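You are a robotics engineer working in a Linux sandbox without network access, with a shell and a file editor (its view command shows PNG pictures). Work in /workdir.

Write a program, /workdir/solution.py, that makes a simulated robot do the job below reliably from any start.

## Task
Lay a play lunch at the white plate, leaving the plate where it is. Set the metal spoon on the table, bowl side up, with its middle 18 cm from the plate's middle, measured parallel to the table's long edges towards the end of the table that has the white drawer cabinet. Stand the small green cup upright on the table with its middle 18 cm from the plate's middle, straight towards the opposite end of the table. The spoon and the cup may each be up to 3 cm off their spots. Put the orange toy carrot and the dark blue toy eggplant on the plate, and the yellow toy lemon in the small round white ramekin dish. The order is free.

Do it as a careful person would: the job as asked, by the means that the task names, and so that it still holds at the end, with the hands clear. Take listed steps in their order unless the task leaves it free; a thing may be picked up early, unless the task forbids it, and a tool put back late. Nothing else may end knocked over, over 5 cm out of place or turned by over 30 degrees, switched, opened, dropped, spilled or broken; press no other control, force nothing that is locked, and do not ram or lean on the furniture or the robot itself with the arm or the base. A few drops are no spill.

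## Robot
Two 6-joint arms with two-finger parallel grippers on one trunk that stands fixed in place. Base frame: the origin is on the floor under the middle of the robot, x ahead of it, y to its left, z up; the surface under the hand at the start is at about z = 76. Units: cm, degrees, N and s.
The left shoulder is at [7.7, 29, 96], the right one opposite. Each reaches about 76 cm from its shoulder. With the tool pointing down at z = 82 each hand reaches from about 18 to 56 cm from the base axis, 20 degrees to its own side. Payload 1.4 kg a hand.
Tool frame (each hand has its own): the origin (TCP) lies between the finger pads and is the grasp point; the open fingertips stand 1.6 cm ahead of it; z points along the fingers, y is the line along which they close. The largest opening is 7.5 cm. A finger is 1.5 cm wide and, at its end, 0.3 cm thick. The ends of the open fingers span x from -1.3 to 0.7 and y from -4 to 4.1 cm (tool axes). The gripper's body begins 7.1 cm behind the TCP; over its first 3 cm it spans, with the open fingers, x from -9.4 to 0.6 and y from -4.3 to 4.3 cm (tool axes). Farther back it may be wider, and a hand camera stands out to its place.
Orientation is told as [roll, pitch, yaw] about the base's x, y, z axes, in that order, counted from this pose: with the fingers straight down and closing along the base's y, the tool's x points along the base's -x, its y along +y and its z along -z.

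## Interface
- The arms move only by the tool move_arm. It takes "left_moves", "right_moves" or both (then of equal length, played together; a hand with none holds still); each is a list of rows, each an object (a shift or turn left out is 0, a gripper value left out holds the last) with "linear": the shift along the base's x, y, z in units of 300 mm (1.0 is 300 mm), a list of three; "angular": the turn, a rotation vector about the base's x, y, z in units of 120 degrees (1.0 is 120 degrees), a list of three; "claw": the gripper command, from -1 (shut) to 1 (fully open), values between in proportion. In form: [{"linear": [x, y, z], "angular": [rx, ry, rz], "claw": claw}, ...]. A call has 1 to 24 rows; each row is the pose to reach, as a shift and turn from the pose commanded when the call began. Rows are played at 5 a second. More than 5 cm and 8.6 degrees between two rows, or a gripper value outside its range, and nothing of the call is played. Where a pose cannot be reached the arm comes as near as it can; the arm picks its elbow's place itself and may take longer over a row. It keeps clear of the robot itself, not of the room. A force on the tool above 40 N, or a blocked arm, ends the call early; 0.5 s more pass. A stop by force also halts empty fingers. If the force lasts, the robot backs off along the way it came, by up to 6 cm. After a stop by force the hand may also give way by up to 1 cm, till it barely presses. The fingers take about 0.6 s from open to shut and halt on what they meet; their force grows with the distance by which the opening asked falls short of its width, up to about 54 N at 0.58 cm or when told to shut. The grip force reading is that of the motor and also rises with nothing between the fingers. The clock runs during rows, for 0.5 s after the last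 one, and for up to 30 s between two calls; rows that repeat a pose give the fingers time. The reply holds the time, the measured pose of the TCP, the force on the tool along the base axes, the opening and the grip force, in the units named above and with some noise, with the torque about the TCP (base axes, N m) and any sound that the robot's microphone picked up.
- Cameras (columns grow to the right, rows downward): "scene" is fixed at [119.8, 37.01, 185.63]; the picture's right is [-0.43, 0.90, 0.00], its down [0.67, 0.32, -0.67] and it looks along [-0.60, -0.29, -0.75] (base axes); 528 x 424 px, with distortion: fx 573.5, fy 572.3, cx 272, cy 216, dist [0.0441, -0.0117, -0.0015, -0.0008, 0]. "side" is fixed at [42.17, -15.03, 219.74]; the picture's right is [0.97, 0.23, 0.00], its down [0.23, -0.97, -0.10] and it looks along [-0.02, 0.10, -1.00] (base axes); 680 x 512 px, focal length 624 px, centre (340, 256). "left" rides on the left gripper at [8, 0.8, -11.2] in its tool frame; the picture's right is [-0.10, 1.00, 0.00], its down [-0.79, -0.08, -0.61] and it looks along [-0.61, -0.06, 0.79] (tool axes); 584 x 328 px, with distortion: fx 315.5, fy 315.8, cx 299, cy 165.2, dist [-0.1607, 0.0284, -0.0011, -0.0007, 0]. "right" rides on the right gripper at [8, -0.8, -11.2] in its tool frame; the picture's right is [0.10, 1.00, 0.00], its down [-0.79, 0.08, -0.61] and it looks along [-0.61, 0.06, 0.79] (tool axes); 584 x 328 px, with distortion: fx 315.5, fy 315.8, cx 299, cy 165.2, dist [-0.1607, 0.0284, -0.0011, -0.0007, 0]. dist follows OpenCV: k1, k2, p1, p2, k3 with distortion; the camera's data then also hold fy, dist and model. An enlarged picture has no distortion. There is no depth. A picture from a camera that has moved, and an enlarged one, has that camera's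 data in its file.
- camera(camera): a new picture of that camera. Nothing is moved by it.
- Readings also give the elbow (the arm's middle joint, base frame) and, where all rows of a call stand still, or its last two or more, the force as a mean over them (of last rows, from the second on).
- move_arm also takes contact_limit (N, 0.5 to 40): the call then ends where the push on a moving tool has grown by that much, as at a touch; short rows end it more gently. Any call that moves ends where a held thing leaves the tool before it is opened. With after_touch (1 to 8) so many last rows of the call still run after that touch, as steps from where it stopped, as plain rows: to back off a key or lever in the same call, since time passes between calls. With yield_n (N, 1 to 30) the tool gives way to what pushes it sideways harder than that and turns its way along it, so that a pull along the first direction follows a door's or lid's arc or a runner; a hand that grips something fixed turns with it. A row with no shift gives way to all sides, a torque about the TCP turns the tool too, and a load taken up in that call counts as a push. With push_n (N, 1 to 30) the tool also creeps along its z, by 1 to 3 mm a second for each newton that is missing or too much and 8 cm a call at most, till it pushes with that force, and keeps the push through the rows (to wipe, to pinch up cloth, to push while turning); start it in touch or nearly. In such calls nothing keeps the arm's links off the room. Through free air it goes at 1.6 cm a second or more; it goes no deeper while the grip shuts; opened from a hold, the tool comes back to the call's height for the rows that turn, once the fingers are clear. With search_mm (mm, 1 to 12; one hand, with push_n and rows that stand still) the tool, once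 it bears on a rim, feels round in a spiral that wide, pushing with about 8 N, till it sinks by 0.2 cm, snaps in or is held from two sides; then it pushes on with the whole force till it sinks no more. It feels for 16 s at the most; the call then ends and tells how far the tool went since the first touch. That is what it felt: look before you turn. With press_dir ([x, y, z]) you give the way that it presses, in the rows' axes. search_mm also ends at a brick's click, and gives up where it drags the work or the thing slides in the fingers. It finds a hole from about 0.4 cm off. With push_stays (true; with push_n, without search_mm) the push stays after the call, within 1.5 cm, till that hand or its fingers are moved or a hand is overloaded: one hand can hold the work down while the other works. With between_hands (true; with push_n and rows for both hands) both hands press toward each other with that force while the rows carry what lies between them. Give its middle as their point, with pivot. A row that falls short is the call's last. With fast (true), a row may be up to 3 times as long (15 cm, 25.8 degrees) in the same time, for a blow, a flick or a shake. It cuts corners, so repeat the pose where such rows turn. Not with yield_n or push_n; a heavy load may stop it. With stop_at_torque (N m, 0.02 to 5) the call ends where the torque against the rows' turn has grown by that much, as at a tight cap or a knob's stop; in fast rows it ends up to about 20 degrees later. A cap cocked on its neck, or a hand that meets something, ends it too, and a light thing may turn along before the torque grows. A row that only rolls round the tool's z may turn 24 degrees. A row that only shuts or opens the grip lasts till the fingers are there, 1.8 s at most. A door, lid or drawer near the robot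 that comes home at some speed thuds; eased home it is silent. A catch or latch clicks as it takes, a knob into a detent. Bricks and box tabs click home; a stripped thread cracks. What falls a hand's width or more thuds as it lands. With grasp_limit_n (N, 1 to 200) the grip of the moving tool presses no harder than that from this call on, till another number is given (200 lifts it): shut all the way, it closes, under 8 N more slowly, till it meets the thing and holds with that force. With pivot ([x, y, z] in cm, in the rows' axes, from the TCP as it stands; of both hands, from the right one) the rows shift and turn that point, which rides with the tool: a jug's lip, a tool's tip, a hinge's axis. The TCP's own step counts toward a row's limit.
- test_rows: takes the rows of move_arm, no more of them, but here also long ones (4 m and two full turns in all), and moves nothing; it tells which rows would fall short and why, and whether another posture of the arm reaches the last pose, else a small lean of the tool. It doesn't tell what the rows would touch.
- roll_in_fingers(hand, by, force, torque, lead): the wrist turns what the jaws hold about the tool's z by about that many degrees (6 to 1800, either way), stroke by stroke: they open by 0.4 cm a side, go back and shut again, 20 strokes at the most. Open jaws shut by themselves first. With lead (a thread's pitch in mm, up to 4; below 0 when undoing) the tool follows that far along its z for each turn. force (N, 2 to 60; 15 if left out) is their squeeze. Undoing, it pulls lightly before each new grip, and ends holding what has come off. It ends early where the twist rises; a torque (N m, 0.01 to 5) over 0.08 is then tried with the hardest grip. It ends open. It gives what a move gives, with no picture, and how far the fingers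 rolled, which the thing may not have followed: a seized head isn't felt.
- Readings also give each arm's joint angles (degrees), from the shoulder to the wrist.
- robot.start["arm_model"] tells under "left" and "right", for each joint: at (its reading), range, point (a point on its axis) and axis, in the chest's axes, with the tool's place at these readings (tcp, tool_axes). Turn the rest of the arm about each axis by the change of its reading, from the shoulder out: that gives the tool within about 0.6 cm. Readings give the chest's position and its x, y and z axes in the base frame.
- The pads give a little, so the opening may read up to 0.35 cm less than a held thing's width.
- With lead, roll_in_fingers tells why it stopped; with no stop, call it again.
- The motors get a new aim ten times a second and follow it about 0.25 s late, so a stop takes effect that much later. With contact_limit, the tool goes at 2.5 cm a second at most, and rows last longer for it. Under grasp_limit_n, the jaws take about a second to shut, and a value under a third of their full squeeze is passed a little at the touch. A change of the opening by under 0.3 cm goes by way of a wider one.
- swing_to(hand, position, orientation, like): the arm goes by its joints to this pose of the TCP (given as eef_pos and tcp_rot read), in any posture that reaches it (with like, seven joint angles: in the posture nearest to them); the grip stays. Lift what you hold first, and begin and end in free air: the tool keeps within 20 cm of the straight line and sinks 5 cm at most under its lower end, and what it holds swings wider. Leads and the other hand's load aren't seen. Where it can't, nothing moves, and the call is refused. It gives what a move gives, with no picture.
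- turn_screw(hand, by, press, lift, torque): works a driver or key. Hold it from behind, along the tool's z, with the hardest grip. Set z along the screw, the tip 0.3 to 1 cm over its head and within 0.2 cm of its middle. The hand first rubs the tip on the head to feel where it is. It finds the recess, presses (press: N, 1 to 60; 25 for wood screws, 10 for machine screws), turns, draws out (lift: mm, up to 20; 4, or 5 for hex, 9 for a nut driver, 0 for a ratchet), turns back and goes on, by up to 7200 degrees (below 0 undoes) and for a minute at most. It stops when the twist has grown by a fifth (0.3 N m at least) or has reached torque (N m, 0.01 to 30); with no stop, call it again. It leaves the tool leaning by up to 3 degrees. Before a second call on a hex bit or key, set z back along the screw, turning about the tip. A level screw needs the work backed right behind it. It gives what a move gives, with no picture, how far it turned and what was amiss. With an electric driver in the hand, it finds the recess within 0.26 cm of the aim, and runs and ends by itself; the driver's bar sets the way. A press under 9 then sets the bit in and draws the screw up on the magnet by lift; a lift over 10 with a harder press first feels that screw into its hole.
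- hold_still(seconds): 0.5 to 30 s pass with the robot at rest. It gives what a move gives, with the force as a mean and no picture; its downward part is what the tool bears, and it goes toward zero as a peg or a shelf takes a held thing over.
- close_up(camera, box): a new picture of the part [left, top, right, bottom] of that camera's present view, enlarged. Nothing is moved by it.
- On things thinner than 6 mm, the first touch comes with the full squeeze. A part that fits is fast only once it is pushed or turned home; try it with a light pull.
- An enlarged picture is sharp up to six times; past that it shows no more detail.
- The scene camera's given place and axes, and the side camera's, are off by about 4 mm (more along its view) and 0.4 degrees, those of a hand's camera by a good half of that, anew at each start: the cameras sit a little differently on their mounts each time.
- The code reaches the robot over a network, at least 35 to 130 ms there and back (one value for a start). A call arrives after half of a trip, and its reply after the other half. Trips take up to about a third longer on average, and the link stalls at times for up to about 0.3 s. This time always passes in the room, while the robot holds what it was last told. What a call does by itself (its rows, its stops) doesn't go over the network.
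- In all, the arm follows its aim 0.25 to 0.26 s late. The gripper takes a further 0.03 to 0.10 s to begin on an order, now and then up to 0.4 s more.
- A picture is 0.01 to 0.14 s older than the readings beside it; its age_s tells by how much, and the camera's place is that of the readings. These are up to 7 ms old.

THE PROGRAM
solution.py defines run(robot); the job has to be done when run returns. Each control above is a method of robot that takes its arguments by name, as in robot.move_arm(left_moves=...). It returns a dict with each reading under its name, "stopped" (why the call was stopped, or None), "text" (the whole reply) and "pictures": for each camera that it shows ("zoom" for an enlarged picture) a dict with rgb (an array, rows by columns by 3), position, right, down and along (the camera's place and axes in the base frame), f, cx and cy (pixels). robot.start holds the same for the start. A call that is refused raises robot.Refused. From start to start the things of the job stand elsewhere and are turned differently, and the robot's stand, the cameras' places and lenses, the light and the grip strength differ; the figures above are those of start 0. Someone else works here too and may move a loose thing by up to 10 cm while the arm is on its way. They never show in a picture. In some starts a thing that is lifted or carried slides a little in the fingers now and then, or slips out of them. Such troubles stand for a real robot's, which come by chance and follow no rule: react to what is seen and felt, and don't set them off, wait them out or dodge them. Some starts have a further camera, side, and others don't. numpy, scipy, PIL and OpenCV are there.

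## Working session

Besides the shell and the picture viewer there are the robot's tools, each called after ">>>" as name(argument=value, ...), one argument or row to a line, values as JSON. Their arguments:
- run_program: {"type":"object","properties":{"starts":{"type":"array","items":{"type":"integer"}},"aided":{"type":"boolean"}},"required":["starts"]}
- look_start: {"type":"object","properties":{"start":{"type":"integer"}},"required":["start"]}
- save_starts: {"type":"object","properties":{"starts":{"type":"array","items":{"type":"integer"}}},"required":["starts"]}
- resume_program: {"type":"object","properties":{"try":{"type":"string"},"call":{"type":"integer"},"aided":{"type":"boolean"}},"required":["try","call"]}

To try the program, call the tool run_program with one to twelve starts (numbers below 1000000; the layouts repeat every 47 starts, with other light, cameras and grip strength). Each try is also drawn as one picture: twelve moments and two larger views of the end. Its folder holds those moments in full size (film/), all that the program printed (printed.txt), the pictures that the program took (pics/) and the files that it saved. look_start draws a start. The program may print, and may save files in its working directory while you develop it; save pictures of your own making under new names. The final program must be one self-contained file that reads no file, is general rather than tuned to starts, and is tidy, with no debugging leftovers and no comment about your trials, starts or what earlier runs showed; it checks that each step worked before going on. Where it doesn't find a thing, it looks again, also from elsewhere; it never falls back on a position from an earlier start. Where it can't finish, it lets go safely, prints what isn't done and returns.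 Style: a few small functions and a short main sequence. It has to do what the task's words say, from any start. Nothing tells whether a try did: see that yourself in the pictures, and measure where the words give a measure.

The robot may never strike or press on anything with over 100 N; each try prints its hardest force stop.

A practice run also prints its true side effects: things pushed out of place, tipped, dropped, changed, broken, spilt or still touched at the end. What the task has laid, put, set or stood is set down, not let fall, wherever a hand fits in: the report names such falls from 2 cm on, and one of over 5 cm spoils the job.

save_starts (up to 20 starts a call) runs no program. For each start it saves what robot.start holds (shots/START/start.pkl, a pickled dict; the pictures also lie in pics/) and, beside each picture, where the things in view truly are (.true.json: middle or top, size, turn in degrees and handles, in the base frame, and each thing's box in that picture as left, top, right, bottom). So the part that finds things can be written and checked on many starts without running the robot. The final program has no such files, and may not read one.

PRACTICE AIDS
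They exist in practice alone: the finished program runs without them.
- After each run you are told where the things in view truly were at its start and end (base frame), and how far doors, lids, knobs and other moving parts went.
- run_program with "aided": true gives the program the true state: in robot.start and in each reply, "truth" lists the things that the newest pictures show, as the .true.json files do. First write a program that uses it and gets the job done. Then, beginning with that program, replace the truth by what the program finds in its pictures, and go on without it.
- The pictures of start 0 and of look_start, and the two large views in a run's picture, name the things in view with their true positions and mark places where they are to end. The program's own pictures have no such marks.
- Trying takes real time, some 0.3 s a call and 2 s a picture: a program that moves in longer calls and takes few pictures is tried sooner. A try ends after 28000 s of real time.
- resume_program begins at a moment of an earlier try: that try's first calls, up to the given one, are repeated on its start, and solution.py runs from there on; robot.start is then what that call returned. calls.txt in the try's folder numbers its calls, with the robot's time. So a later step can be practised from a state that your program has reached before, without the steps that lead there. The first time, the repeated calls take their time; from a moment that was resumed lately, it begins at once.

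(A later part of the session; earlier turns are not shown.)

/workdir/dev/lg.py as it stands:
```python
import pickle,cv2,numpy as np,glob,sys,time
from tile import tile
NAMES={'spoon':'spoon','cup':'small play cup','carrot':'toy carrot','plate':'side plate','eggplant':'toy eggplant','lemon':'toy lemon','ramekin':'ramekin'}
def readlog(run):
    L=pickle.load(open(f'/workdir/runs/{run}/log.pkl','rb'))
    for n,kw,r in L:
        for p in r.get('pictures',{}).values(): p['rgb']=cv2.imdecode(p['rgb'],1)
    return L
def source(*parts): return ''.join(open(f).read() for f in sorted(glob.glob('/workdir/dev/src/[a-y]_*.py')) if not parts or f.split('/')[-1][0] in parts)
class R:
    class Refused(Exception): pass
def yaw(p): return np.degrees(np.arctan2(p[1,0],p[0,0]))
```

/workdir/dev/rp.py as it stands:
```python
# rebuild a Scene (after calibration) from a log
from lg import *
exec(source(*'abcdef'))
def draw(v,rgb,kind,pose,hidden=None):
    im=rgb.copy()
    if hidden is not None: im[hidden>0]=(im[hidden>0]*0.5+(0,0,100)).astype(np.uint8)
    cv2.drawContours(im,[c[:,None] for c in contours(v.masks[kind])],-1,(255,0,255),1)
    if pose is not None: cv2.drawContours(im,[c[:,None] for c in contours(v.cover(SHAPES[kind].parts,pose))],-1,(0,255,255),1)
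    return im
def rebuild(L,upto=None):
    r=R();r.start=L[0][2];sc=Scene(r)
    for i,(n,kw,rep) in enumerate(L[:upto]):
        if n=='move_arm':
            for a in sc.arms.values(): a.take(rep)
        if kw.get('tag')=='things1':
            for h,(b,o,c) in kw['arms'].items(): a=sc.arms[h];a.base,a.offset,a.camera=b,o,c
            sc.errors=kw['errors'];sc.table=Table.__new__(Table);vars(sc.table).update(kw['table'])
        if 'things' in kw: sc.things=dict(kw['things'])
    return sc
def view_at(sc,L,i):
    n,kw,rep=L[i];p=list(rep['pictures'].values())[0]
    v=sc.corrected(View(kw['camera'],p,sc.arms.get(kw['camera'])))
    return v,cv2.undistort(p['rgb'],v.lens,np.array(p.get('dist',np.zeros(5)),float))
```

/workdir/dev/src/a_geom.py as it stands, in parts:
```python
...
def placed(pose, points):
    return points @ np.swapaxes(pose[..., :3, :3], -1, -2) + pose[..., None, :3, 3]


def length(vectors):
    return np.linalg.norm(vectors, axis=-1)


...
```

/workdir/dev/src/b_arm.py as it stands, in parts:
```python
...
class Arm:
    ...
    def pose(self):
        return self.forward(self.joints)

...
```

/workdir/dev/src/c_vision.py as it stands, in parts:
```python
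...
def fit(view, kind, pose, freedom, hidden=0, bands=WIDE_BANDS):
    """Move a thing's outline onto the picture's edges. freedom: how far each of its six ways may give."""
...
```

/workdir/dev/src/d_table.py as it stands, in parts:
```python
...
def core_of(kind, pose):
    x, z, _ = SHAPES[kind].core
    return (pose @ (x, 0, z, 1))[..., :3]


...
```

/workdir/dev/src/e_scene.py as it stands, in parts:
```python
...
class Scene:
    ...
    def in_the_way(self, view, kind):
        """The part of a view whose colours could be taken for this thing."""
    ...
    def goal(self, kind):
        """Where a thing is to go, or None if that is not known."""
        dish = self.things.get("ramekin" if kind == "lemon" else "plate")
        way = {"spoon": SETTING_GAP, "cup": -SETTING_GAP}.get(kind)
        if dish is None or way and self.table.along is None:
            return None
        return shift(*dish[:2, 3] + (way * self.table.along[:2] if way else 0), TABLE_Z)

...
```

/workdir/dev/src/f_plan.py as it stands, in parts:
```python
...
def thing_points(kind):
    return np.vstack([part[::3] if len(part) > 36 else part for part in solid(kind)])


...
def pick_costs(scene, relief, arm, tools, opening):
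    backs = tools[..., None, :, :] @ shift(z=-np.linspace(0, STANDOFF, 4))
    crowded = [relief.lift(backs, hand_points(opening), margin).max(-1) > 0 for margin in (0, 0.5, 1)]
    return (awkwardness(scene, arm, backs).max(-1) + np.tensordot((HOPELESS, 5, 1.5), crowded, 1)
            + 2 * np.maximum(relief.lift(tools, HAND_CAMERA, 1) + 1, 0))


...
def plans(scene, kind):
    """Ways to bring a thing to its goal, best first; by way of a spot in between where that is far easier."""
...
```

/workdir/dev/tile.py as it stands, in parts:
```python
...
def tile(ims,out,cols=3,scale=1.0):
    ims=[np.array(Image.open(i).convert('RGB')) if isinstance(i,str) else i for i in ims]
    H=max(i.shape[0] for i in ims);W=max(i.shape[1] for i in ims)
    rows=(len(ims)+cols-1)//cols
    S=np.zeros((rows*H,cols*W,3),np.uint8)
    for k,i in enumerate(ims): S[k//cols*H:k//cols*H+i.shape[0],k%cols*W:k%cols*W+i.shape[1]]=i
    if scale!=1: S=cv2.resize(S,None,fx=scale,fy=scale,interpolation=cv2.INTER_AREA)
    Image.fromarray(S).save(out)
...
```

>>> run_program(
  starts=[1,2,3,4,5,9,10,11,12,20],
  aided=true,
)

```text
start 1: the program ran to its end; ended at 260 s after 201 calls; force stops 0; side effects: none; picture: runs/010_start1/film.png
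truly, at the start (base frame, cm): spoon middle [38.7, -12.5, 76.9], turned -30.0 degrees; work table top [80.0, -25.0, 76.0], turned -90.0 degrees; small play cup middle [44.8, 17.0, 79.0], turned -137.0 degrees; toy carrot middle [27.3, 9.6, 78.0], turned 89.0 degrees; side plate middle [66.5, 0.1, 77.0], turned -90.0 degrees; toy eggplant middle [30.6, 28.1, 77.6], turned -48.0 degrees; toy lemon middle [34.7, -42.2, 78.5], turned -148.0 degrees; ramekin middle [49.0, -45.2, 78.3], turned -69.0 degrees
truly, at the end (base frame, cm): spoon middle [38.7, -12.5, 76.9], turned -30.0 degrees; work table top [80.0, -25.0, 76.0], turned -90.0 degrees; small play cup middle [67.7, 17.8, 79.0], turned -132.0 degrees; toy carrot middle [64.3, 2.4, 78.6], turned 41.0 degrees; side plate middle [66.5, 0.1, 77.0], turned -90.0 degrees; toy eggplant middle [67.3, -3.0, 78.2], turned -149.0 degrees; toy lemon middle [49.1, -45.3, 79.3], turned 158.0 degrees; ramekin middle [49.0, -45.2, 78.3], turned -69.0 degrees; recorder power switch middle [27.9, -87.9, 82.4], turned to -11.0 degrees (shut -11.0, open 11.0); memory stick middle [33.9, -87.9, 83.9], turned -90.0 degrees
truly, parts that move: recorder power switch turns from -11 (shut) to 11 (open) degrees: -11 at the start, -11 to -11 on the way, -11 at the end
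Not done: spoon
real 445 cpu 79 calls 249

start 2: the program ran to its end; ended at 358 s after 283 calls; force stops 0; side effects: none; picture: runs/010_start2/film.png
truly, at the start (base frame, cm): spoon middle [37.9, -11.4, 76.9], turned -30.0 degrees; work table top [90.0, -30.0, 76.0], turned -90.0 degrees; small play cup middle [60.6, 27.1, 79.0], turned 134.0 degrees; toy carrot middle [51.9, 4.5, 78.0], turned -24.0 degrees; side plate middle [68.0, -16.0, 77.0], turned -90.0 degrees; toy eggplant middle [39.2, 19.8, 77.6], turned 20.0 degrees; toy lemon middle [32.2, -36.9, 78.5], turned -77.0 degrees; ramekin middle [45.9, -39.6, 78.3], turned 46.0 degrees
truly, at the end (base frame, cm): spoon middle [68.4, -34.1, 76.9], turned -1.0 degrees; work table top [90.0, -30.0, 76.0], turned -90.0 degrees; small play cup middle [68.1, 1.9, 79.0], turned 117.0 degrees; toy carrot middle [68.2, -18.2, 78.6], turned -1.0 degrees; side plate middle [68.0, -16.0, 77.0], turned -90.0 degrees; toy eggplant middle [66.0, -12.2, 78.2], turned -1.0 degrees; toy lemon middle [46.1, -40.0, 79.3], turned -27.0 degrees; ramekin middle [45.9, -39.7, 78.3], turned 47.0 degrees
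Setback: the cup is not where it was
Setback: the cup is not where it was
Setback: there is no way to set the cup down
The lunch is laid.
real 562 cpu 87 calls 351

start 3: the program ran to its end; ended at 206 s after 172 calls; force stops 0; side effects: none; picture: runs/010_start3/film.png
truly, at the start (base frame, cm): spoon middle [38.0, 17.3, 76.9], turned 15.0 degrees; work table top [81.3, 46.0, 76.0], turned -45.0 degrees; small play cup middle [12.4, 51.2, 79.0], turned 172.0 degrees; toy carrot middle [23.5, 28.7, 78.0], turned 73.0 degrees; side plate middle [51.3, 50.8, 77.0], turned -45.0 degrees; toy eggplant middle [20.2, 43.1, 77.6], turned -169.0 degrees; toy lemon middle [47.7, 3.8, 78.5], turned 140.0 degrees; ramekin middle [68.9, 16.6, 78.3], turned -59.0 degrees
truly, at the end (base frame, cm): spoon middle [38.0, 17.3, 76.9], turned 15.0 degrees; work table top [81.3, 46.0, 76.0], turned -45.0 degrees; small play cup middle [38.7, 62.8, 79.0], turned 152.0 degrees; toy carrot middle [47.7, 51.4, 78.6], turned 110.0 degrees; side plate middle [51.3, 50.8, 77.0], turned -45.0 degrees; toy eggplant middle [54.3, 51.2, 78.2], turned 101.0 degrees; toy lemon middle [68.2, 16.1, 79.3], turned 162.0 degrees; ramekin middle [68.7, 16.3, 78.3], turned -58.0 degrees
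Not done: spoon
real 365 cpu 62 calls 211

start 4: the program ran to its end; ended at 232 s after 199 calls; force stops 0; side effects: none; picture: runs/010_start4/film.png
truly, at the start (base frame, cm): spoon middle [42.8, -17.5, 76.9], turned -30.0 degrees; work table top [80.0, -25.0, 76.0], turned -90.0 degrees; small play cup middle [33.7, 34.0, 79.0], turned -98.0 degrees; toy carrot middle [27.0, 6.8, 78.0], turned 3.0 degrees; side plate middle [57.4, 13.5, 77.0], turned -90.0 degrees; toy eggplant middle [24.2, 13.9, 77.6], turned -167.0 degrees; toy lemon middle [24.5, -21.1, 78.5], turned 135.0 degrees; ramekin middle [42.2, -44.4, 78.3], turned -74.0 degrees
truly, at the end (base frame, cm): spoon middle [46.5, -14.2, 76.9], turned -20.0 degrees; work table top [80.0, -25.0, 76.0], turned -90.0 degrees; small play cup middle [57.9, 31.2, 79.0], turned -110.0 degrees; toy carrot middle [53.8, 15.1, 78.6], turned 92.0 degrees; side plate middle [57.4, 13.5, 77.0], turned -90.0 degrees; toy eggplant middle [59.1, 17.0, 78.2], turned -80.0 degrees; toy lemon middle [42.2, -44.7, 79.3], turned 152.0 degrees; ramekin middle [42.2, -44.4, 78.3], turned -74.0 degrees; recorder power switch middle [27.9, -87.9, 82.4], turned to -11.0 degrees (shut -11.0, open 11.0); memory stick middle [33.9, -87.9, 83.9], turned -90.0 degrees
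truly, parts that move: recorder power switch turns from -11 (shut) to 11 (open) degrees: -11 at the start, -11 to -11 on the way, -11 at the end
Setback: the spoon is not where it was
Not done: spoon
real 433 cpu 78 calls 243

start 5: the program ran to its end; ended at 312 s after 233 calls; force stops 0; side effects: none; picture: runs/010_start5/film.png
truly, at the start (base frame, cm): spoon middle [27.9, -9.5, 76.9], turned -30.0 degrees; work table top [80.0, -30.0, 76.0], turned -90.0 degrees; small play cup middle [46.2, 15.4, 79.0], turned -54.0 degrees; toy carrot middle [29.8, 4.8, 78.0], turned 170.0 degrees; side plate middle [62.6, -3.8, 77.0], turned -90.0 degrees; toy eggplant middle [29.6, 25.1, 77.6], turned -152.0 degrees; toy lemon middle [34.7, -34.0, 78.5], turned 103.0 degrees; ramekin middle [47.2, -42.3, 78.3], turned -50.0 degrees
truly, at the end (base frame, cm): spoon middle [61.8, -21.9, 76.9], turned 0.0 degrees; work table top [80.0, -30.0, 76.0], turned -90.0 degrees; small play cup middle [62.7, 14.4, 79.0], turned -59.0 degrees; toy carrot middle [59.1, -2.4, 78.6], turned -139.0 degrees; side plate middle [62.6, -3.8, 77.0], turned -90.0 degrees; toy eggplant middle [64.3, -5.8, 78.2], turned -139.0 degrees; toy lemon middle [47.3, -42.6, 79.3], turned 173.0 degrees; ramekin middle [47.2, -42.4, 78.3], turned -49.0 degrees
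The lunch is laid.
real 487 cpu 90 calls 290

start 9: the program ran to its end; ended at 295 s after 205 calls; force stops 0; side effects: none; picture: runs/010_start9/film.png
truly, at the start (base frame, cm): spoon middle [33.5, -2.7, 76.9], turned -30.0 degrees; work table top [85.0, -20.0, 76.0], turned -90.0 degrees; small play cup middle [40.4, 32.9, 79.0], turned -34.0 degrees; toy carrot middle [37.1, 12.0, 78.0], turned 0.0 degrees; side plate middle [61.6, 9.8, 77.0], turned -90.0 degrees; toy eggplant middle [36.8, 20.3, 77.6], turned -85.0 degrees; toy lemon middle [33.7, -16.1, 78.5], turned -89.0 degrees; ramekin middle [53.6, -36.0, 78.3], turned 113.0 degrees
truly, at the end (base frame, cm): spoon middle [33.5, -2.7, 76.9], turned -30.0 degrees; work table top [85.0, -20.0, 76.0], turned -90.0 degrees; small play cup middle [61.7, 27.5, 79.0], turned -41.0 degrees; toy carrot middle [58.2, 10.7, 78.6], turned 100.0 degrees; side plate middle [61.6, 9.8, 77.0], turned -90.0 degrees; toy eggplant middle [64.3, 11.5, 78.2], turned -42.0 degrees; toy lemon middle [53.8, -36.0, 79.3], turned -173.0 degrees; ramekin middle [53.6, -36.0, 78.3], turned 114.0 degrees
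truly, parts that move: recorder power switch turns from -11 (shut) to 11 (open) degrees: -11 at the start, -11 to -11 on the way, -11 at the end; tilt lock knob turns from 0 (shut) to 90 (open) degrees: 0 at the start, 0 to 0 on the way, 0 at the end
Setback: the eggplant is not where it was
Setback: the eggplant is not where it was
Setback: the eggplant is not where it was
Not done: spoon
real 518 cpu 106 calls 257

start 10: the program ran to its end; ended at 347 s after 260 calls; force stops 0; side effects: none; picture: runs/010_start10/film.png
truly, at the start (base frame, cm): spoon middle [31.5, -0.9, 76.9], turned -30.0 degrees; work table top [85.0, -20.0, 76.0], turned -90.0 degrees; small play cup middle [46.1, 40.0, 79.0], turned 28.0 degrees; toy carrot middle [27.7, 19.8, 78.0], turned 83.0 degrees; side plate middle [68.2, 11.7, 77.0], turned -90.0 degrees; toy eggplant middle [36.5, 33.7, 77.6], turned -99.0 degrees; toy lemon middle [34.5, -33.4, 78.5], turned -20.0 degrees; ramekin middle [46.5, -28.6, 78.3], turned -44.0 degrees
truly, at the end (base frame, cm): spoon middle [67.0, -6.8, 76.9], turned 22.0 degrees; work table top [85.0, -20.0, 76.0], turned -90.0 degrees; small play cup middle [69.4, 29.2, 79.0], turned 21.0 degrees; toy carrot middle [65.4, 9.6, 78.6], turned 150.0 degrees; side plate middle [68.2, 11.7, 77.0], turned -90.0 degrees; toy eggplant middle [69.4, 15.2, 78.2], turned 150.0 degrees; toy lemon middle [46.8, -28.4, 79.3], turned 52.0 degrees; ramekin middle [46.5, -28.6, 78.3], turned -43.0 degrees; recorder power switch middle [32.9, -82.9, 82.4], turned to -11.0 degrees (shut -11.0, open 11.0); memory stick middle [38.9, -82.9, 83.9], turned -90.0 degrees
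truly, parts that move: recorder power switch turns from -11 (shut) to 11 (open) degrees: -11 at the start, -11 to -11 on the way, -11 at the end
Setback: the spoon is not where it was
The lunch is laid.
real 553 cpu 91 calls 322

start 11: the program ran to its end; ended at 240 s after 191 calls; force stops 0; side effects: none; picture: runs/010_start11/film.png
truly, at the start (base frame, cm): spoon middle [29.0, -34.1, 76.9], turned -75.0 degrees; work table top [42.4, -77.8, 76.0], turned -135.0 degrees; small play cup middle [45.4, 1.3, 79.0], turned -41.0 degrees; toy carrot middle [32.8, -11.8, 78.0], turned -133.0 degrees; side plate middle [49.9, -51.5, 77.0], turned -135.0 degrees; toy eggplant middle [41.9, -13.8, 77.6], turned 23.0 degrees; toy lemon middle [-1.6, -53.8, 78.5], turned -141.0 degrees; ramekin middle [2.6, -65.5, 78.3], turned -172.0 degrees
truly, at the end (base frame, cm): spoon middle [37.3, -64.4, 76.9], turned -42.0 degrees; work table top [42.4, -77.8, 76.0], turned -135.0 degrees; small play cup middle [62.9, -37.9, 79.0], turned -86.0 degrees; toy carrot middle [46.4, -50.6, 78.6], turned 100.0 degrees; side plate middle [49.9, -51.5, 77.0], turned -135.0 degrees; toy eggplant middle [52.8, -48.8, 78.2], turned -51.0 degrees; toy lemon middle [2.6, -66.0, 79.3], turned -77.0 degrees; ramekin middle [2.6, -65.6, 78.3], turned -172.0 degrees; small screwdriver middle [23.6, -87.6, 76.7], turned -88.0 degrees
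The lunch is laid.
real 445 cpu 74 calls 239

start 12: the program ran to its end; ended at 244 s after 200 calls; force stops 0; side effects: none; picture: runs/010_start12/film.png
truly, at the start (base frame, cm): spoon middle [26.2, -16.4, 76.9], turned -30.0 degrees; work table top [80.0, -30.0, 76.0], turned -90.0 degrees; small play cup middle [44.1, 19.0, 79.0], turned 83.0 degrees; toy carrot middle [24.0, 0.4, 78.0], turned -92.0 degrees; side plate middle [53.9, -6.3, 77.0], turned -90.0 degrees; toy eggplant middle [36.5, -1.2, 77.6], turned 109.0 degrees; toy lemon middle [24.9, -39.7, 78.5], turned -95.0 degrees; ramekin middle [36.1, -33.0, 78.3], turned 99.0 degrees
truly, at the end (base frame, cm): spoon middle [54.0, -24.4, 76.9], turned 0.0 degrees; work table top [80.0, -30.0, 76.0], turned -90.0 degrees; small play cup middle [53.7, 11.7, 79.0], turned 75.0 degrees; toy carrot middle [54.1, -9.4, 78.6], turned -160.0 degrees; side plate middle [53.9, -6.3, 77.0], turned -90.0 degrees; toy eggplant middle [54.8, -3.1, 78.2], turned 162.0 degrees; toy lemon middle [36.2, -33.0, 79.3], turned 11.0 degrees; ramekin middle [36.1, -33.0, 78.3], turned 99.0 degrees
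The lunch is laid.
real 411 cpu 69 calls 248

start 20: the program ran to its end; ended at 306 s after 228 calls; force stops 0; side effects: none; picture: runs/010_start20/film.png
truly, at the start (base frame, cm): spoon middle [50.1, -17.9, 76.9], turned -30.0 degrees; work table top [90.0, -25.0, 76.0], turned -90.0 degrees; small play cup middle [38.3, 26.9, 79.0], turned -138.0 degrees; toy carrot middle [34.4, 0.5, 78.0], turned -161.0 degrees; side plate middle [75.5, -2.4, 77.0], turned -90.0 degrees; toy eggplant middle [43.3, 9.7, 77.6], turned -38.0 degrees; toy lemon middle [39.4, -30.2, 78.5], turned 122.0 degrees; ramekin middle [52.1, -33.6, 78.3], turned -108.0 degrees
truly, at the end (base frame, cm): spoon middle [50.1, -17.9, 76.9], turned -30.0 degrees; work table top [90.0, -25.0, 76.0], turned -90.0 degrees; small play cup middle [75.7, 15.9, 79.0], turned -93.0 degrees; toy carrot middle [72.2, -0.2, 78.6], turned -154.0 degrees; side plate middle [75.5, -2.4, 77.0], turned -90.0 degrees; toy eggplant middle [72.5, -5.2, 78.3], turned -154.0 degrees; toy lemon middle [52.0, -33.6, 79.3], turned -170.0 degrees; ramekin middle [52.1, -33.6, 78.3], turned -108.0 degrees
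Not done: spoon
real 530 cpu 98 calls 285
```

```bash
cd /workdir/dev; python3 - <<'EOF'
from rp import *
ims=[]
for s in (1,3,4,9,20,2):
    L=readlog(f'010_start{s}');sc=rebuild(L)
    last=[kw for n,kw,r in L if kw.get('tag')=='look'][-1]
    print(s,'missing',[k for k in NAMES if k not in last['found']],'along',sc.table.along,'tail',[n for n,_,_ in L[-4:]],'clutter',len(sc.table.clutter),'spoon',sc.things['spoon'][:2,3].round(1))
    if L[-1][0]=='test_rows': print(L[-1][2]['text'][-500:])
    P=plans(sc,'spoon');print('  plans',[round(c) for c,p in P[:5]])
    im=np.full((400,400,3),255,np.uint8);f=lambda p:tuple(np.round((200-p[1]*2,330-p[0]*2.4)).astype(int))
    for p in sc.table.clutter: cv2.circle(im,f(p),1,(200,0,0),-1)
    t=sc.table;c=np.array([[t.low[0],t.low[1]],[t.high[0],t.low[1]],[t.high[0],t.high[1]],[t.low[0],t.high[1]]])@t.axes.T
    cv2.polylines(im,[np.array([f(p) for p in c])],True,(0,0,0))
    for k,p in sc.things.items(): cv2.polylines(im,[cv2.convexHull(np.array([f(q) for q in placed(p,thing_points(k))]))],True,(0,130,0))
    if sc.goal('spoon') is not None: cv2.circle(im,f(sc.goal('spoon')[:2,3]),3,(0,0,255),-1)
    ims.append(im)
tile(ims,'/tmp/a.png',3)
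EOF
```

```text
1 missing [] along [ 0. -1. -0.] tail ['close_up', 'close_up', 'close_up', 'note'] clutter 1644 spoon [ 38.5 -12.1]
  plans []
3 missing [] along [ 0.70710678 -0.70710678 -0.        ] tail ['close_up', 'close_up', 'close_up', 'note'] clutter 1383 spoon [38.4 17.2]
  plans []
4 missing [] along [ 0. -1. -0.] tail ['close_up', 'close_up', 'close_up', 'note'] clutter 1867 spoon [ 46.  -13.7]
  plans []
9 missing [] along [ 0. -1. -0.] tail ['close_up', 'close_up', 'close_up', 'note'] clutter 1571 spoon [33.6 -2.3]
  plans []
20 missing [] along [ 0. -1. -0.] tail ['close_up', 'close_up', 'close_up', 'note'] clutter 1782 spoon [ 49.6 -17.8]
  plans []
2 missing [] along [ 0. -1. -0.] tail ['close_up', 'close_up', 'close_up', 'note'] clutter 1757 spoon [ 68.9 -34. ]
  plans []
```

View /tmp/a.png

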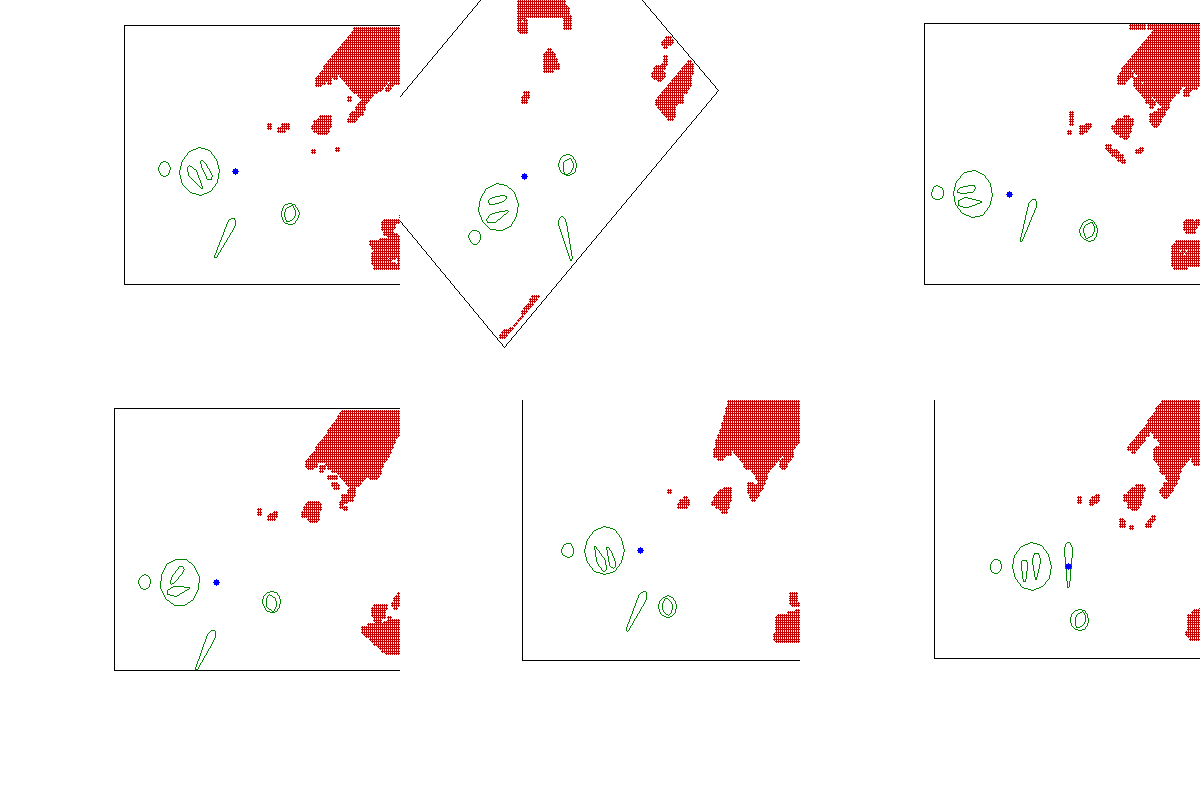

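```bash
cd /workdir/dev; sed -i 's/\.max(-1) > 0 for margin in (0, 0.5, 1)/.max(-1) > 0.1 for margin in (0, 0.5, 1)/' src/f_plan.py; python3 sh.py 010_start2 010_start9 | grep -v "lifted\|look\|reach" | cut -c1-170; python3 sh.py 010_start4 010_start10 | grep -B3 -A3 "setback" | cut -c1-170
```

```text
===== 010_start2
54 48.2 PLAN carrot right tilt 50 
57 83.5    target carrot at [51.9   4.42 76.  ] d [ 0.03 -0.55 -0.  ] rot [0. 0. 1.] sup 1.00 vis 0.92 w  true [51.9, 4.5, 78.0]
63 88.5    target carrot at [51.97  4.36 76.  ] d [ 0.22 -0.12 -0.05] rot [-0.  0. -0.] sup 0.93 vis 1.00 w  true [51.9, 4.5, 78.0]
68 93.0    grip w 3.8 tool [52.65  4.14 77.7 ] short 0.18
74 98.5    dish plate at [ 68.61 -17.09  76.03] d [ 0.32 -1.31  0.02] rot [ 0. -0.  5.] sup 1.00 vis 0.36 w 3.8 true [68.0, -16.0, 77.0]
86 109.5    put [ 68.18 -18.78  76.92] short 0.17 true [68.5, -18.2, 79.0]
100 117.0 PLAN lemon right tilt 20 
103 125.0    target lemon at [ 32.12 -37.01  76.01] d [-0.26 -0.15  0.01] rot [ 0.  0. -4.] sup 1.00 vis 1.00 w  true [32.2, -36.9, 78.5]
107 127.7    target lemon at [ 32.02 -36.97  76.01] d [-0.1   0.03 -0.01] rot [ 0.  0. -0.] sup 1.00 vis 1.00 w  true [32.2, -36.9, 78.5]
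111 131.3    grip w 5.0 tool [ 31.78 -36.3   79.12] short 0.25
118 136.3    dish ramekin at [ 45.83 -40.07  76.01] d [-0.15 -0.57  0.01] rot [-0.  0. -9.] sup 1.00 vis 0.69 w 5.0 true [45.9, -39.6, 78.3]
124 144.0    put [ 45.86 -40.09  77.29] short 0.04 true [46.3, -39.9, 79.8]
138 149.5 PLAN cup left tilt 55 
141 160.1    target cup at [61.13 27.55 76.01] d [ 0.35 -0.01  0.01] rot [-0. -0. 12.] sup 1.00 vis 0.84 w  true [60.6, 27.1, 79.0]
148 165.9    target cup at [61.59 27.68 76.03] d [ 0.72  0.11 -0.04] rot [ 0. -0. 72.] sup 1.00 vis 1.00 w  true [60.6, 27.1, 79.0]
149 165.9 setback {'text': 'the cup is not where it was'}
162 172.0 PLAN eggplant right tilt 44 
165 184.8    target eggplant at [40.88 20.26 76.01] d [ 1.6  -0.01  0.01] rot [ 0. -0. -1.] sup 1.00 vis 1.00 w  true [39.2, 19.8, 77.6]
168 186.4    target eggplant at [40.96 20.22 76.01] d [ 0.78  0.25 -0.29] rot [-0. -0.  0.] sup 1.00 vis 1.00 w  true [39.2, 19.8, 77.6]
172 190.1    grip w 3.03 tool [40.64 20.16 78.27] short 0.15
179 197.4    dish plate at [ 69.09 -16.43  76.03] d [ 0.81 -0.64  0.03] rot [-0. -0.  7.] sup 0.73 vis 0.41 w 3.03 true [68.0, -16.0, 77.0]
188 206.2    put [ 66.74 -12.77  76.68] short 0.10 true [66.0, -12.2, 78.2]
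202 213.9 PLAN cup left tilt 60 
205 222.3    target cup at [61.11 27.51 76.01] d [ 0.33 -0.06  0.01] rot [ 0. -0. -8.] sup 1.00 vis 0.83 w  true [60.6, 27.1, 79.0]
210 226.0    target cup at [61.42 27.8  76.05] d [ 0.59  0.31 -0.01] rot [-0.  0. 38.] sup 1.00 vis 1.00 w  true [60.6, 27.1, 79.0]
211 226.0 setback {'text': 'the cup is not where it was'}
224 231.5 PLAN cup left tilt 50 
227 242.0    target cup at [61.16 27.59 76.01] d [0.38 0.02 0.01] rot [-0. -0. 12.] sup 1.00 vis 0.87 w  true [60.6, 27.1, 79.0]
231 244.7    target cup at [61.33 27.69 76.02] d [ 0.4   0.08 -0.06] rot [ 0. -0. -8.] sup 1.00 vis 1.00 w  true [60.6, 27.1, 79.0]
237 250.8    grip w 5.9 tool [60.19 27.75 79.99] short 0.21
244 256.7    dish plate at [ 70.16 -17.33  76.  ] d [ 1.88 -1.54 -0.01] rot [-0. -0.  7.] sup 0.83 vis 0.51 w 5.87 true [68.0, -16.0, 77.0]
245 256.7 setback {'text': 'there is no way to set the cup down'}
257 271.6    put [60.76 27.7  75.94] short 0.25 true [60.6, 27.3, 79.0]
271 278.2 PLAN spoon right tilt 38 
274 288.7    target spoon at [ 37.97 -11.5   76.  ] d [-0.04 -0.34  0.  ] rot [-0. -0.  0.] sup 1.00 vis 0.92 w  true [37.9, -11.4, 76.9]
279 292.4    target spoon at [ 38.   -11.43  76.  ] d [ 0.1   0.03 -0.02] rot [-0. -0.  0.] sup 1.00 vis 0.91 w  true [37.9, -11.4, 76.9]
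283 296.4    grip w 0.78 tool [ 36.13 -10.41  77.64] short 0.05
290 302.8    dish plate at [ 68.49 -16.73  76.01] d [ 0.21 -0.95  0.  ] rot [-0. -0.  3.] sup 0.76 vis 0.79 w 0.78 true [68.0, -16.0, 77.0]
293 305.9    put [ 68.52 -34.71  76.17] short 0.15 true [68.4, -34.1, 76.9]
307 312.8 PLAN cup left tilt 55 
310 321.1    target cup at [61.32 27.79 76.01] d [ 0.52 -0.02  0.01] rot [ 0.  0. 23.] sup 1.00 vis 0.94 w  true [60.6, 27.3, 79.0]
314 323.7    target cup at [61.49 27.96 76.03] d [ 0.58  0.13 -0.06] rot [ 0. -0.  3.] sup 1.00 vis 1.00 w  true [60.6, 27.3, 79.0]
318 327.5    grip w 5.97 tool [60.46 28.03 80.31] short 0.28
325 333.6    dish plate at [ 71.39 -18.38  76.  ] d [ 3.11 -2.6  -0.01] rot [-0. -0. -4.] sup 0.78 vis 0.44 w 5.97 true [68.0, -16.0, 77.0]
338 346.7    put [68.65  2.08 76.55] short 0.64 true [68.1, 1.9, 79.0]
===== 010_start9
54 47.9 PLAN eggplant right tilt 50 
57 90.7    target eggplant at [36.95 22.62 76.  ] d [ 0.1   1.92 -0.  ] rot [-0. -0.  0.] sup 0.49 vis 1.00 w  true [36.8, 20.3, 77.6]
58 90.7 setback {'text': 'the eggplant is not where it was'}
71 98.0 PLAN eggplant right tilt 44 
74 110.0    target eggplant at [36.96 22.07 76.  ] d [ 0.1   1.39 -0.  ] rot [ 0. -0.  1.] sup 0.69 vis 1.00 w  true [36.8, 20.3, 77.6]
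77 111.8    target eggplant at [36.81 22.4  76.  ] d [-0.21  1.   -0.28] rot [-0. -0.  1.] sup 0.55 vis 1.00 w  true [36.8, 20.3, 77.6]
78 111.8 setback {'text': 'the eggplant is not where it was'}
92 120.4 PLAN lemon right tilt 20 
95 134.1    target lemon at [ 33.98 -15.7   76.  ] d [0.17 0.06 0.  ] rot [ 0. -0.  3.] sup 1.00 vis 1.00 w  true [33.7, -16.1, 78.5]
98 135.7    target lemon at [ 33.96 -15.76  76.  ] d [-0.02 -0.05 -0.  ] rot [-0. -0.  2.] sup 1.00 vis 1.00 w  true [33.7, -16.1, 78.5]
102 139.3    grip w 5.01 tool [ 33.92 -16.28  78.94] short 0.15
108 143.9    dish ramekin at [ 53.87 -35.98  75.99] d [ 0.3  -0.31 -0.01] rot [ 0. -0. -3.] sup 1.00 vis 0.70 w 5.01 true [53.6, -36.0, 78.3]
115 152.3    put [ 53.95 -35.94  77.42] short 0.16 true [53.7, -36.0, 80.1]
129 158.5 PLAN cup left tilt 30 
132 168.8    target cup at [40.55 33.29 76.  ] d [0.03 0.01 0.  ] rot [-0. -0. -1.] sup 1.00 vis 1.00 w  true [40.4, 32.9, 79.0]
135 170.4    target cup at [40.47 33.34 75.99] d [-0.07  0.06 -0.01] rot [-0.  0.  2.] sup 0.97 vis 1.00 w  true [40.4, 32.9, 79.0]
139 173.8    grip w 5.92 tool [40.29 33.25 80.44] short 0.41
146 178.9    dish plate at [62.11 10.28 76.01] d [0.41 0.08 0.01] rot [-0. -0. -0.] sup 1.00 vis 0.61 w 5.92 true [61.6, 9.8, 77.0]
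149 181.5    put [62.16 28.17 76.12] short 0.15 true [61.7, 27.5, 79.0]
163 188.5 PLAN eggplant right tilt 50 
166 203.7    target eggplant at [36.95 22.52 76.  ] d [ 0.11  1.82 -0.  ] rot [-0. -0.  0.] sup 0.50 vis 1.00 w  true [36.8, 20.3, 77.6]
167 203.7 setback {'text': 'the eggplant is not where it was'}
180 211.0 PLAN carrot left tilt 10 
183 224.1    target carrot at [36.88 12.48 76.  ] d [-0.14  0.07 -0.  ] rot [ 0. -0. -0.] sup 0.88 vis 0.89 w  true [37.1, 12.0, 78.0]
187 226.8    target carrot at [36.83 12.39 76.  ] d [-0.04 -0.1   0.01] rot [-0.  0. -0.] sup 0.90 vis 0.91 w  true [37.1, 12.0, 78.0]
191 230.2    grip w 3.84 tool [38.28 12.46 78.17] short 0.12
198 236.3    dish plate at [61.84 10.6  76.05] d [0.14 0.4  0.05] rot [ 0. -0.  3.] sup 1.00 vis 0.37 w 3.84 true [61.6, 9.8, 77.0]
206 243.4    put [58.4  11.11 76.74] short 0.08 true [58.2, 10.8, 78.7]
220 250.8 PLAN eggplant left tilt 50 
223 263.9    target eggplant at [36.77 19.48 76.  ] d [-0.1  -1.07 -0.  ] rot [-0.  0.  0.] sup 1.00 vis 1.00 w  true [36.8, 20.3, 77.6]
226 265.5    target eggplant at [36.76 19.25 75.99] d [ 0.02 -0.96 -0.21] rot [-0. -0.  0.] sup 0.94 vis 1.00 w  true [36.8, 20.3, 77.6]
230 269.1    grip w 3.05 tool [36.45 19.73 77.68] short 0.45
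237 275.1    dish plate at [62.73  9.54 76.02] d [ 1.03 -0.66  0.01] rot [-0.  0. -3.] sup 1.00 vis 0.46 w 3.05 true [61.6, 9.8, 77.0]
244 281.9    put [64.86 11.52 76.58] short 0.13 true [64.3, 11.5, 78.2]
222 208.1 look scene missing []
224 208.1 PLAN spoon right tilt 30 
227 219.7    target spoon at [ 42.76 -14.18  76.  ] d [ 0.41  2.97 -0.  ] rot [-0. -0. 14.] sup 0.44 vis 0.82 w  true [46.1, -14.4, 76.9]
228 219.7 setback {'text': 'the spoon is not where it was'}
242 225.1 look scene missing []
===== 010_start10
54 50.6 look scene missing []
--
259 274.2 look scene missing []
261 274.2 PLAN spoon right tilt 44 
264 287.6    target spoon at [37.52 20.73 76.  ] d [ 0.  0. -0.] rot [0. 0. 0.] sup 0.00 vis 0.00 w  true [31.2, 23.2, 76.9]
265 287.6 setback {'text': 'the spoon is not where it was'}
276 295.2 look scene missing []
278 295.2 PLAN spoon right tilt 38 
281 307.7    target spoon at [31.22 24.4  76.  ] d [0.34 0.72 0.  ] rot [ 0. -0. -0.] sup 0.99 vis 0.94 w  true [31.2, 23.2, 76.9]
```

```bash
cd /workdir/dev; cat > ts.py <<'EOF'
from rp import *
np.set_printoptions(precision=1,suppress=True,linewidth=200,floatmode='fixed')
rows=[]
for run in sys.argv[1:]:
    L=readlog(run)
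    for i,(n,kw,r) in enumerate(L):
        if kw.get('tag')=='plan': exp=None;tilt=np.degrees(np.arccos(-kw['hold'][2,2]))
        if kw.get('tag')=='target' or kw.get('tag')=='dish' and kw['kind']=='ramekin':
            k=kw['kind'];sc=rebuild(L,i);v,rgb=view_at(sc,L,i-1);exp=sc.things[k];o=[]
            for fz in (0.02,0.15,0.5):
                s=fit(v,k,exp,np.array([2,2,fz,.1,.1,60]),sc.in_the_way(v,k))
                d=core_of(k,s.pose)-core_of(k,exp);ray=core_of(k,s.pose)-v.pose[:3,3];w=ray*(1,1,3)
                o.append((s.support,length(d),d-ray*(d@w)/(ray@w)))
            rows.append((k,tilt,o))
            if tilt>40 or min(x[0] for x in o)<0.75 or max(x[1] for x in o)>1.3: print(run[4:],i,k[:3],round(tilt),' | '.join(f'{a:.2f} {b:.1f} {c}' for a,b,c in o))
EOF
python3 ts.py 010_start{1,2,3,4,9,10,20} 009_start6
```

```text
start1 59 car 50 1.00 0.7 [0.1 0.1 0.2] | 1.00 0.4 [0.1 0.2 0.2] | 1.00 0.4 [0.1 0.2 0.2]
start1 63 car 50 0.93 0.7 [0.1 0.1 0.1] | 0.93 0.4 [0.1 0.2 0.3] | 0.92 0.4 [0.1 0.2 0.3]
start1 214 egg 44 1.00 1.2 [0.1 0.5 0.3] | 1.00 1.2 [0.1 0.5 0.3] | 1.00 1.1 [0.1 0.5 0.3]
start1 217 egg 44 1.00 1.6 [0.1 0.5 0.4] | 1.00 1.3 [0.1 0.5 0.4] | 1.00 1.2 [0.1 0.5 0.4]
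start2 57 car 50 1.00 0.5 [-0.1 -0.5  0.1] | 1.00 0.6 [-0.2 -0.5  0.0] | 1.00 0.6 [-0.2 -0.5  0.0]
start2 63 car 50 0.93 0.6 [-0.2 -0.5  0.1] | 0.93 0.6 [-0.2 -0.5  0.0] | 0.93 0.6 [-0.2 -0.5  0.0]
start2 141 cup 55 1.00 0.3 [0.1 0.0 0.1] | 1.00 0.2 [0.1 0.0 0.1] | 1.00 0.2 [0.1 0.0 0.1]
start2 148 cup 55 1.00 0.8 [0.0 0.2 0.1] | 1.00 0.6 [0.1 0.2 0.2] | 1.00 0.6 [0.1 0.2 0.2]
start2 165 egg 44 1.00 1.6 [ 0.7 -0.4  0.4] | 0.99 1.2 [ 0.7 -0.4  0.5] | 0.98 1.0 [ 0.8 -0.4  0.5]
start2 168 egg 44 1.00 1.7 [ 0.6 -0.5  0.4] | 1.00 1.3 [ 0.7 -0.5  0.5] | 1.00 1.1 [ 0.7 -0.5  0.5]
start2 205 cup 60 1.00 0.4 [ 0.0 -0.1  0.1] | 1.00 0.2 [ 0.0 -0.1  0.1] | 1.00 0.2 [ 0.0 -0.1  0.1]
start2 210 cup 60 1.00 0.7 [-0.0  0.2  0.1] | 1.00 0.6 [-0.0  0.2  0.1] | 1.00 0.6 [-0.0  0.2  0.1]
start2 227 cup 50 1.00 0.4 [0.1 0.0 0.1] | 1.00 0.2 [0.1 0.0 0.1] | 1.00 0.2 [0.1 0.0 0.1]
start2 231 cup 50 1.00 0.6 [0.1 0.2 0.1] | 1.00 0.4 [0.1 0.2 0.1] | 1.00 0.4 [0.1 0.2 0.1]
start2 310 cup 55 1.00 0.5 [0.1 0.0 0.1] | 1.00 0.4 [0.1 0.0 0.1] | 1.00 0.4 [0.1 0.0 0.1]
start2 314 cup 55 1.00 0.7 [0.1 0.2 0.1] | 1.00 0.5 [0.1 0.2 0.2] | 1.00 0.5 [0.1 0.2 0.2]
start3 99 egg 10 0.68 0.0 [-0.0 -0.0 -0.0] | 0.67 0.1 [-0.0 -0.0 -0.0] | 0.67 0.1 [-0.1 -0.0 -0.0]
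start3 177 lem 44 1.00 0.3 [-0.1 -0.2  0.0] | 1.00 0.4 [-0.1 -0.2  0.0] | 1.00 0.4 [-0.1 -0.2  0.0]
start3 181 lem 44 1.00 0.3 [0.1 0.0 0.1] | 1.00 0.4 [0.1 0.0 0.1] | 1.00 0.4 [0.1 0.0 0.1]
start3 192 ram 44 0.57 0.7 [0.3 0.1 0.2] | 0.58 0.5 [0.4 0.2 0.2] | 0.58 0.5 [0.4 0.1 0.2]
start4 227 spo 30 0.86 4.7 [1.6 4.4 0.1] | 0.86 4.7 [1.6 4.4 0.1] | 0.86 4.7 [1.5 4.4 0.1]
start9 57 egg 50 0.49 1.9 [0.2 0.4 0.4] | 0.49 1.9 [0.2 0.4 0.4] | 0.49 1.8 [0.3 0.4 0.4]
start9 74 egg 44 0.68 1.4 [0.2 0.5 0.4] | 0.68 1.5 [0.2 0.5 0.4] | 0.70 2.3 [0.2 0.6 0.4]
start9 77 egg 44 0.55 1.7 [0.2 0.5 0.4] | 0.55 1.9 [0.2 0.5 0.4] | 0.54 2.3 [0.1 0.5 0.5]
start9 166 egg 50 0.49 1.8 [0.3 0.4 0.4] | 0.50 1.9 [0.2 0.4 0.4] | 0.53 2.5 [0.2 0.5 0.5]
start9 223 egg 50 1.00 1.1 [-0.1 -0.2  0.2] | 1.00 1.4 [-0.1 -0.2  0.2] | 1.00 1.6 [-0.1 -0.2  0.2]
start9 226 egg 50 0.94 1.3 [-0.1 -0.2  0.2] | 0.96 1.7 [-0.1 -0.1  0.2] | 0.97 1.8 [-0.1 -0.1  0.2]
start10 59 car 30 0.99 1.3 [-0.4 -0.7  0.4] | 0.99 1.4 [-0.4 -0.7  0.4] | 0.99 1.5 [-0.4 -0.7  0.4]
start10 62 car 30 0.98 1.3 [-0.3 -0.6  0.4] | 0.98 1.3 [-0.3 -0.6  0.4] | 0.98 1.3 [-0.3 -0.6  0.4]
start10 264 spo 44 0.00 0.0 [0.0 0.0 0.0] | 0.00 0.0 [0.0 0.0 0.0] | 0.00 0.0 [0.0 0.0 0.0]
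start20 90 cup 55 0.89 0.4 [ 0.1  0.1 -0.1] | 0.98 0.2 [ 0.0  0.1 -0.1] | 0.99 0.2 [ 0.0  0.1 -0.1]
start20 93 cup 55 0.74 0.6 [ 0.0  0.1 -0.1] | 0.87 0.3 [ 0.0  0.1 -0.2] | 0.88 0.3 [ 0.0  0.1 -0.2]
start20 168 car 50 0.78 0.9 [ 0.3 -0.2  0.2] | 0.79 1.0 [ 0.3 -0.2  0.2] | 0.79 1.1 [ 0.3 -0.2  0.2]
start20 171 car 50 0.76 1.1 [ 0.3 -0.2  0.2] | 0.76 1.1 [ 0.3 -0.2  0.2] | 0.76 1.1 [ 0.3 -0.2  0.2]
start20 247 egg 50 1.00 2.4 [0.5 0.4 0.6] | 1.00 1.8 [0.5 0.4 0.6] | 1.00 1.4 [0.5 0.4 0.6]
start20 250 egg 50 1.00 2.7 [0.4 0.3 0.6] | 1.00 1.6 [0.4 0.3 0.6] | 1.00 1.4 [0.4 0.3 0.6]
start6 99 egg 30 0.98 0.9 [ 0.1 -0.5  0.2] | 1.00 1.2 [ 0.1 -0.5  0.2] | 1.00 1.5 [ 0.1 -0.5  0.2]Traceback (most recent call last):
  File "/workdir/dev/ts.py", line 9, in <module>
    k=kw['kind'];sc=rebuild(L,i);v,rgb=view_at(sc,L,i-1);exp=sc.things[k];o=[]
                                       ~~~~~~~^^^^^^^^^^
  File "/workdir/dev/rp.py", line 21, in view_at
    n,kw,rep=L[i];p=list(rep['pictures'].values())[0]
                         ~~~^^^^^^^^^^^^
KeyError: 'pictures'
```

```bash
cd /workdir/dev; cat > vf.py <<'EOF'
# vf.py RUN:i ... draws the fit noted at index i
from rp import *
ims=[]
for a in sys.argv[1:]:
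    run,idx=a.split(':');L=readlog(run)
    for i in map(int,idx.split(',')):
        kw=L[i][1];sc=rebuild(L,i);v,rgb=view_at(sc,L,i-1);ims.append(draw(v,rgb,kw['kind'],kw['pose'],v.hidden|sc.in_the_way(v,kw['kind'])))
tile(ims,'/tmp/a.png',2 if len(ims)<5 else 3)
EOF
python3 vf.py 010_start9:57,77 010_start3:99,192 010_start20:93,171
```

```text
(no output)
```

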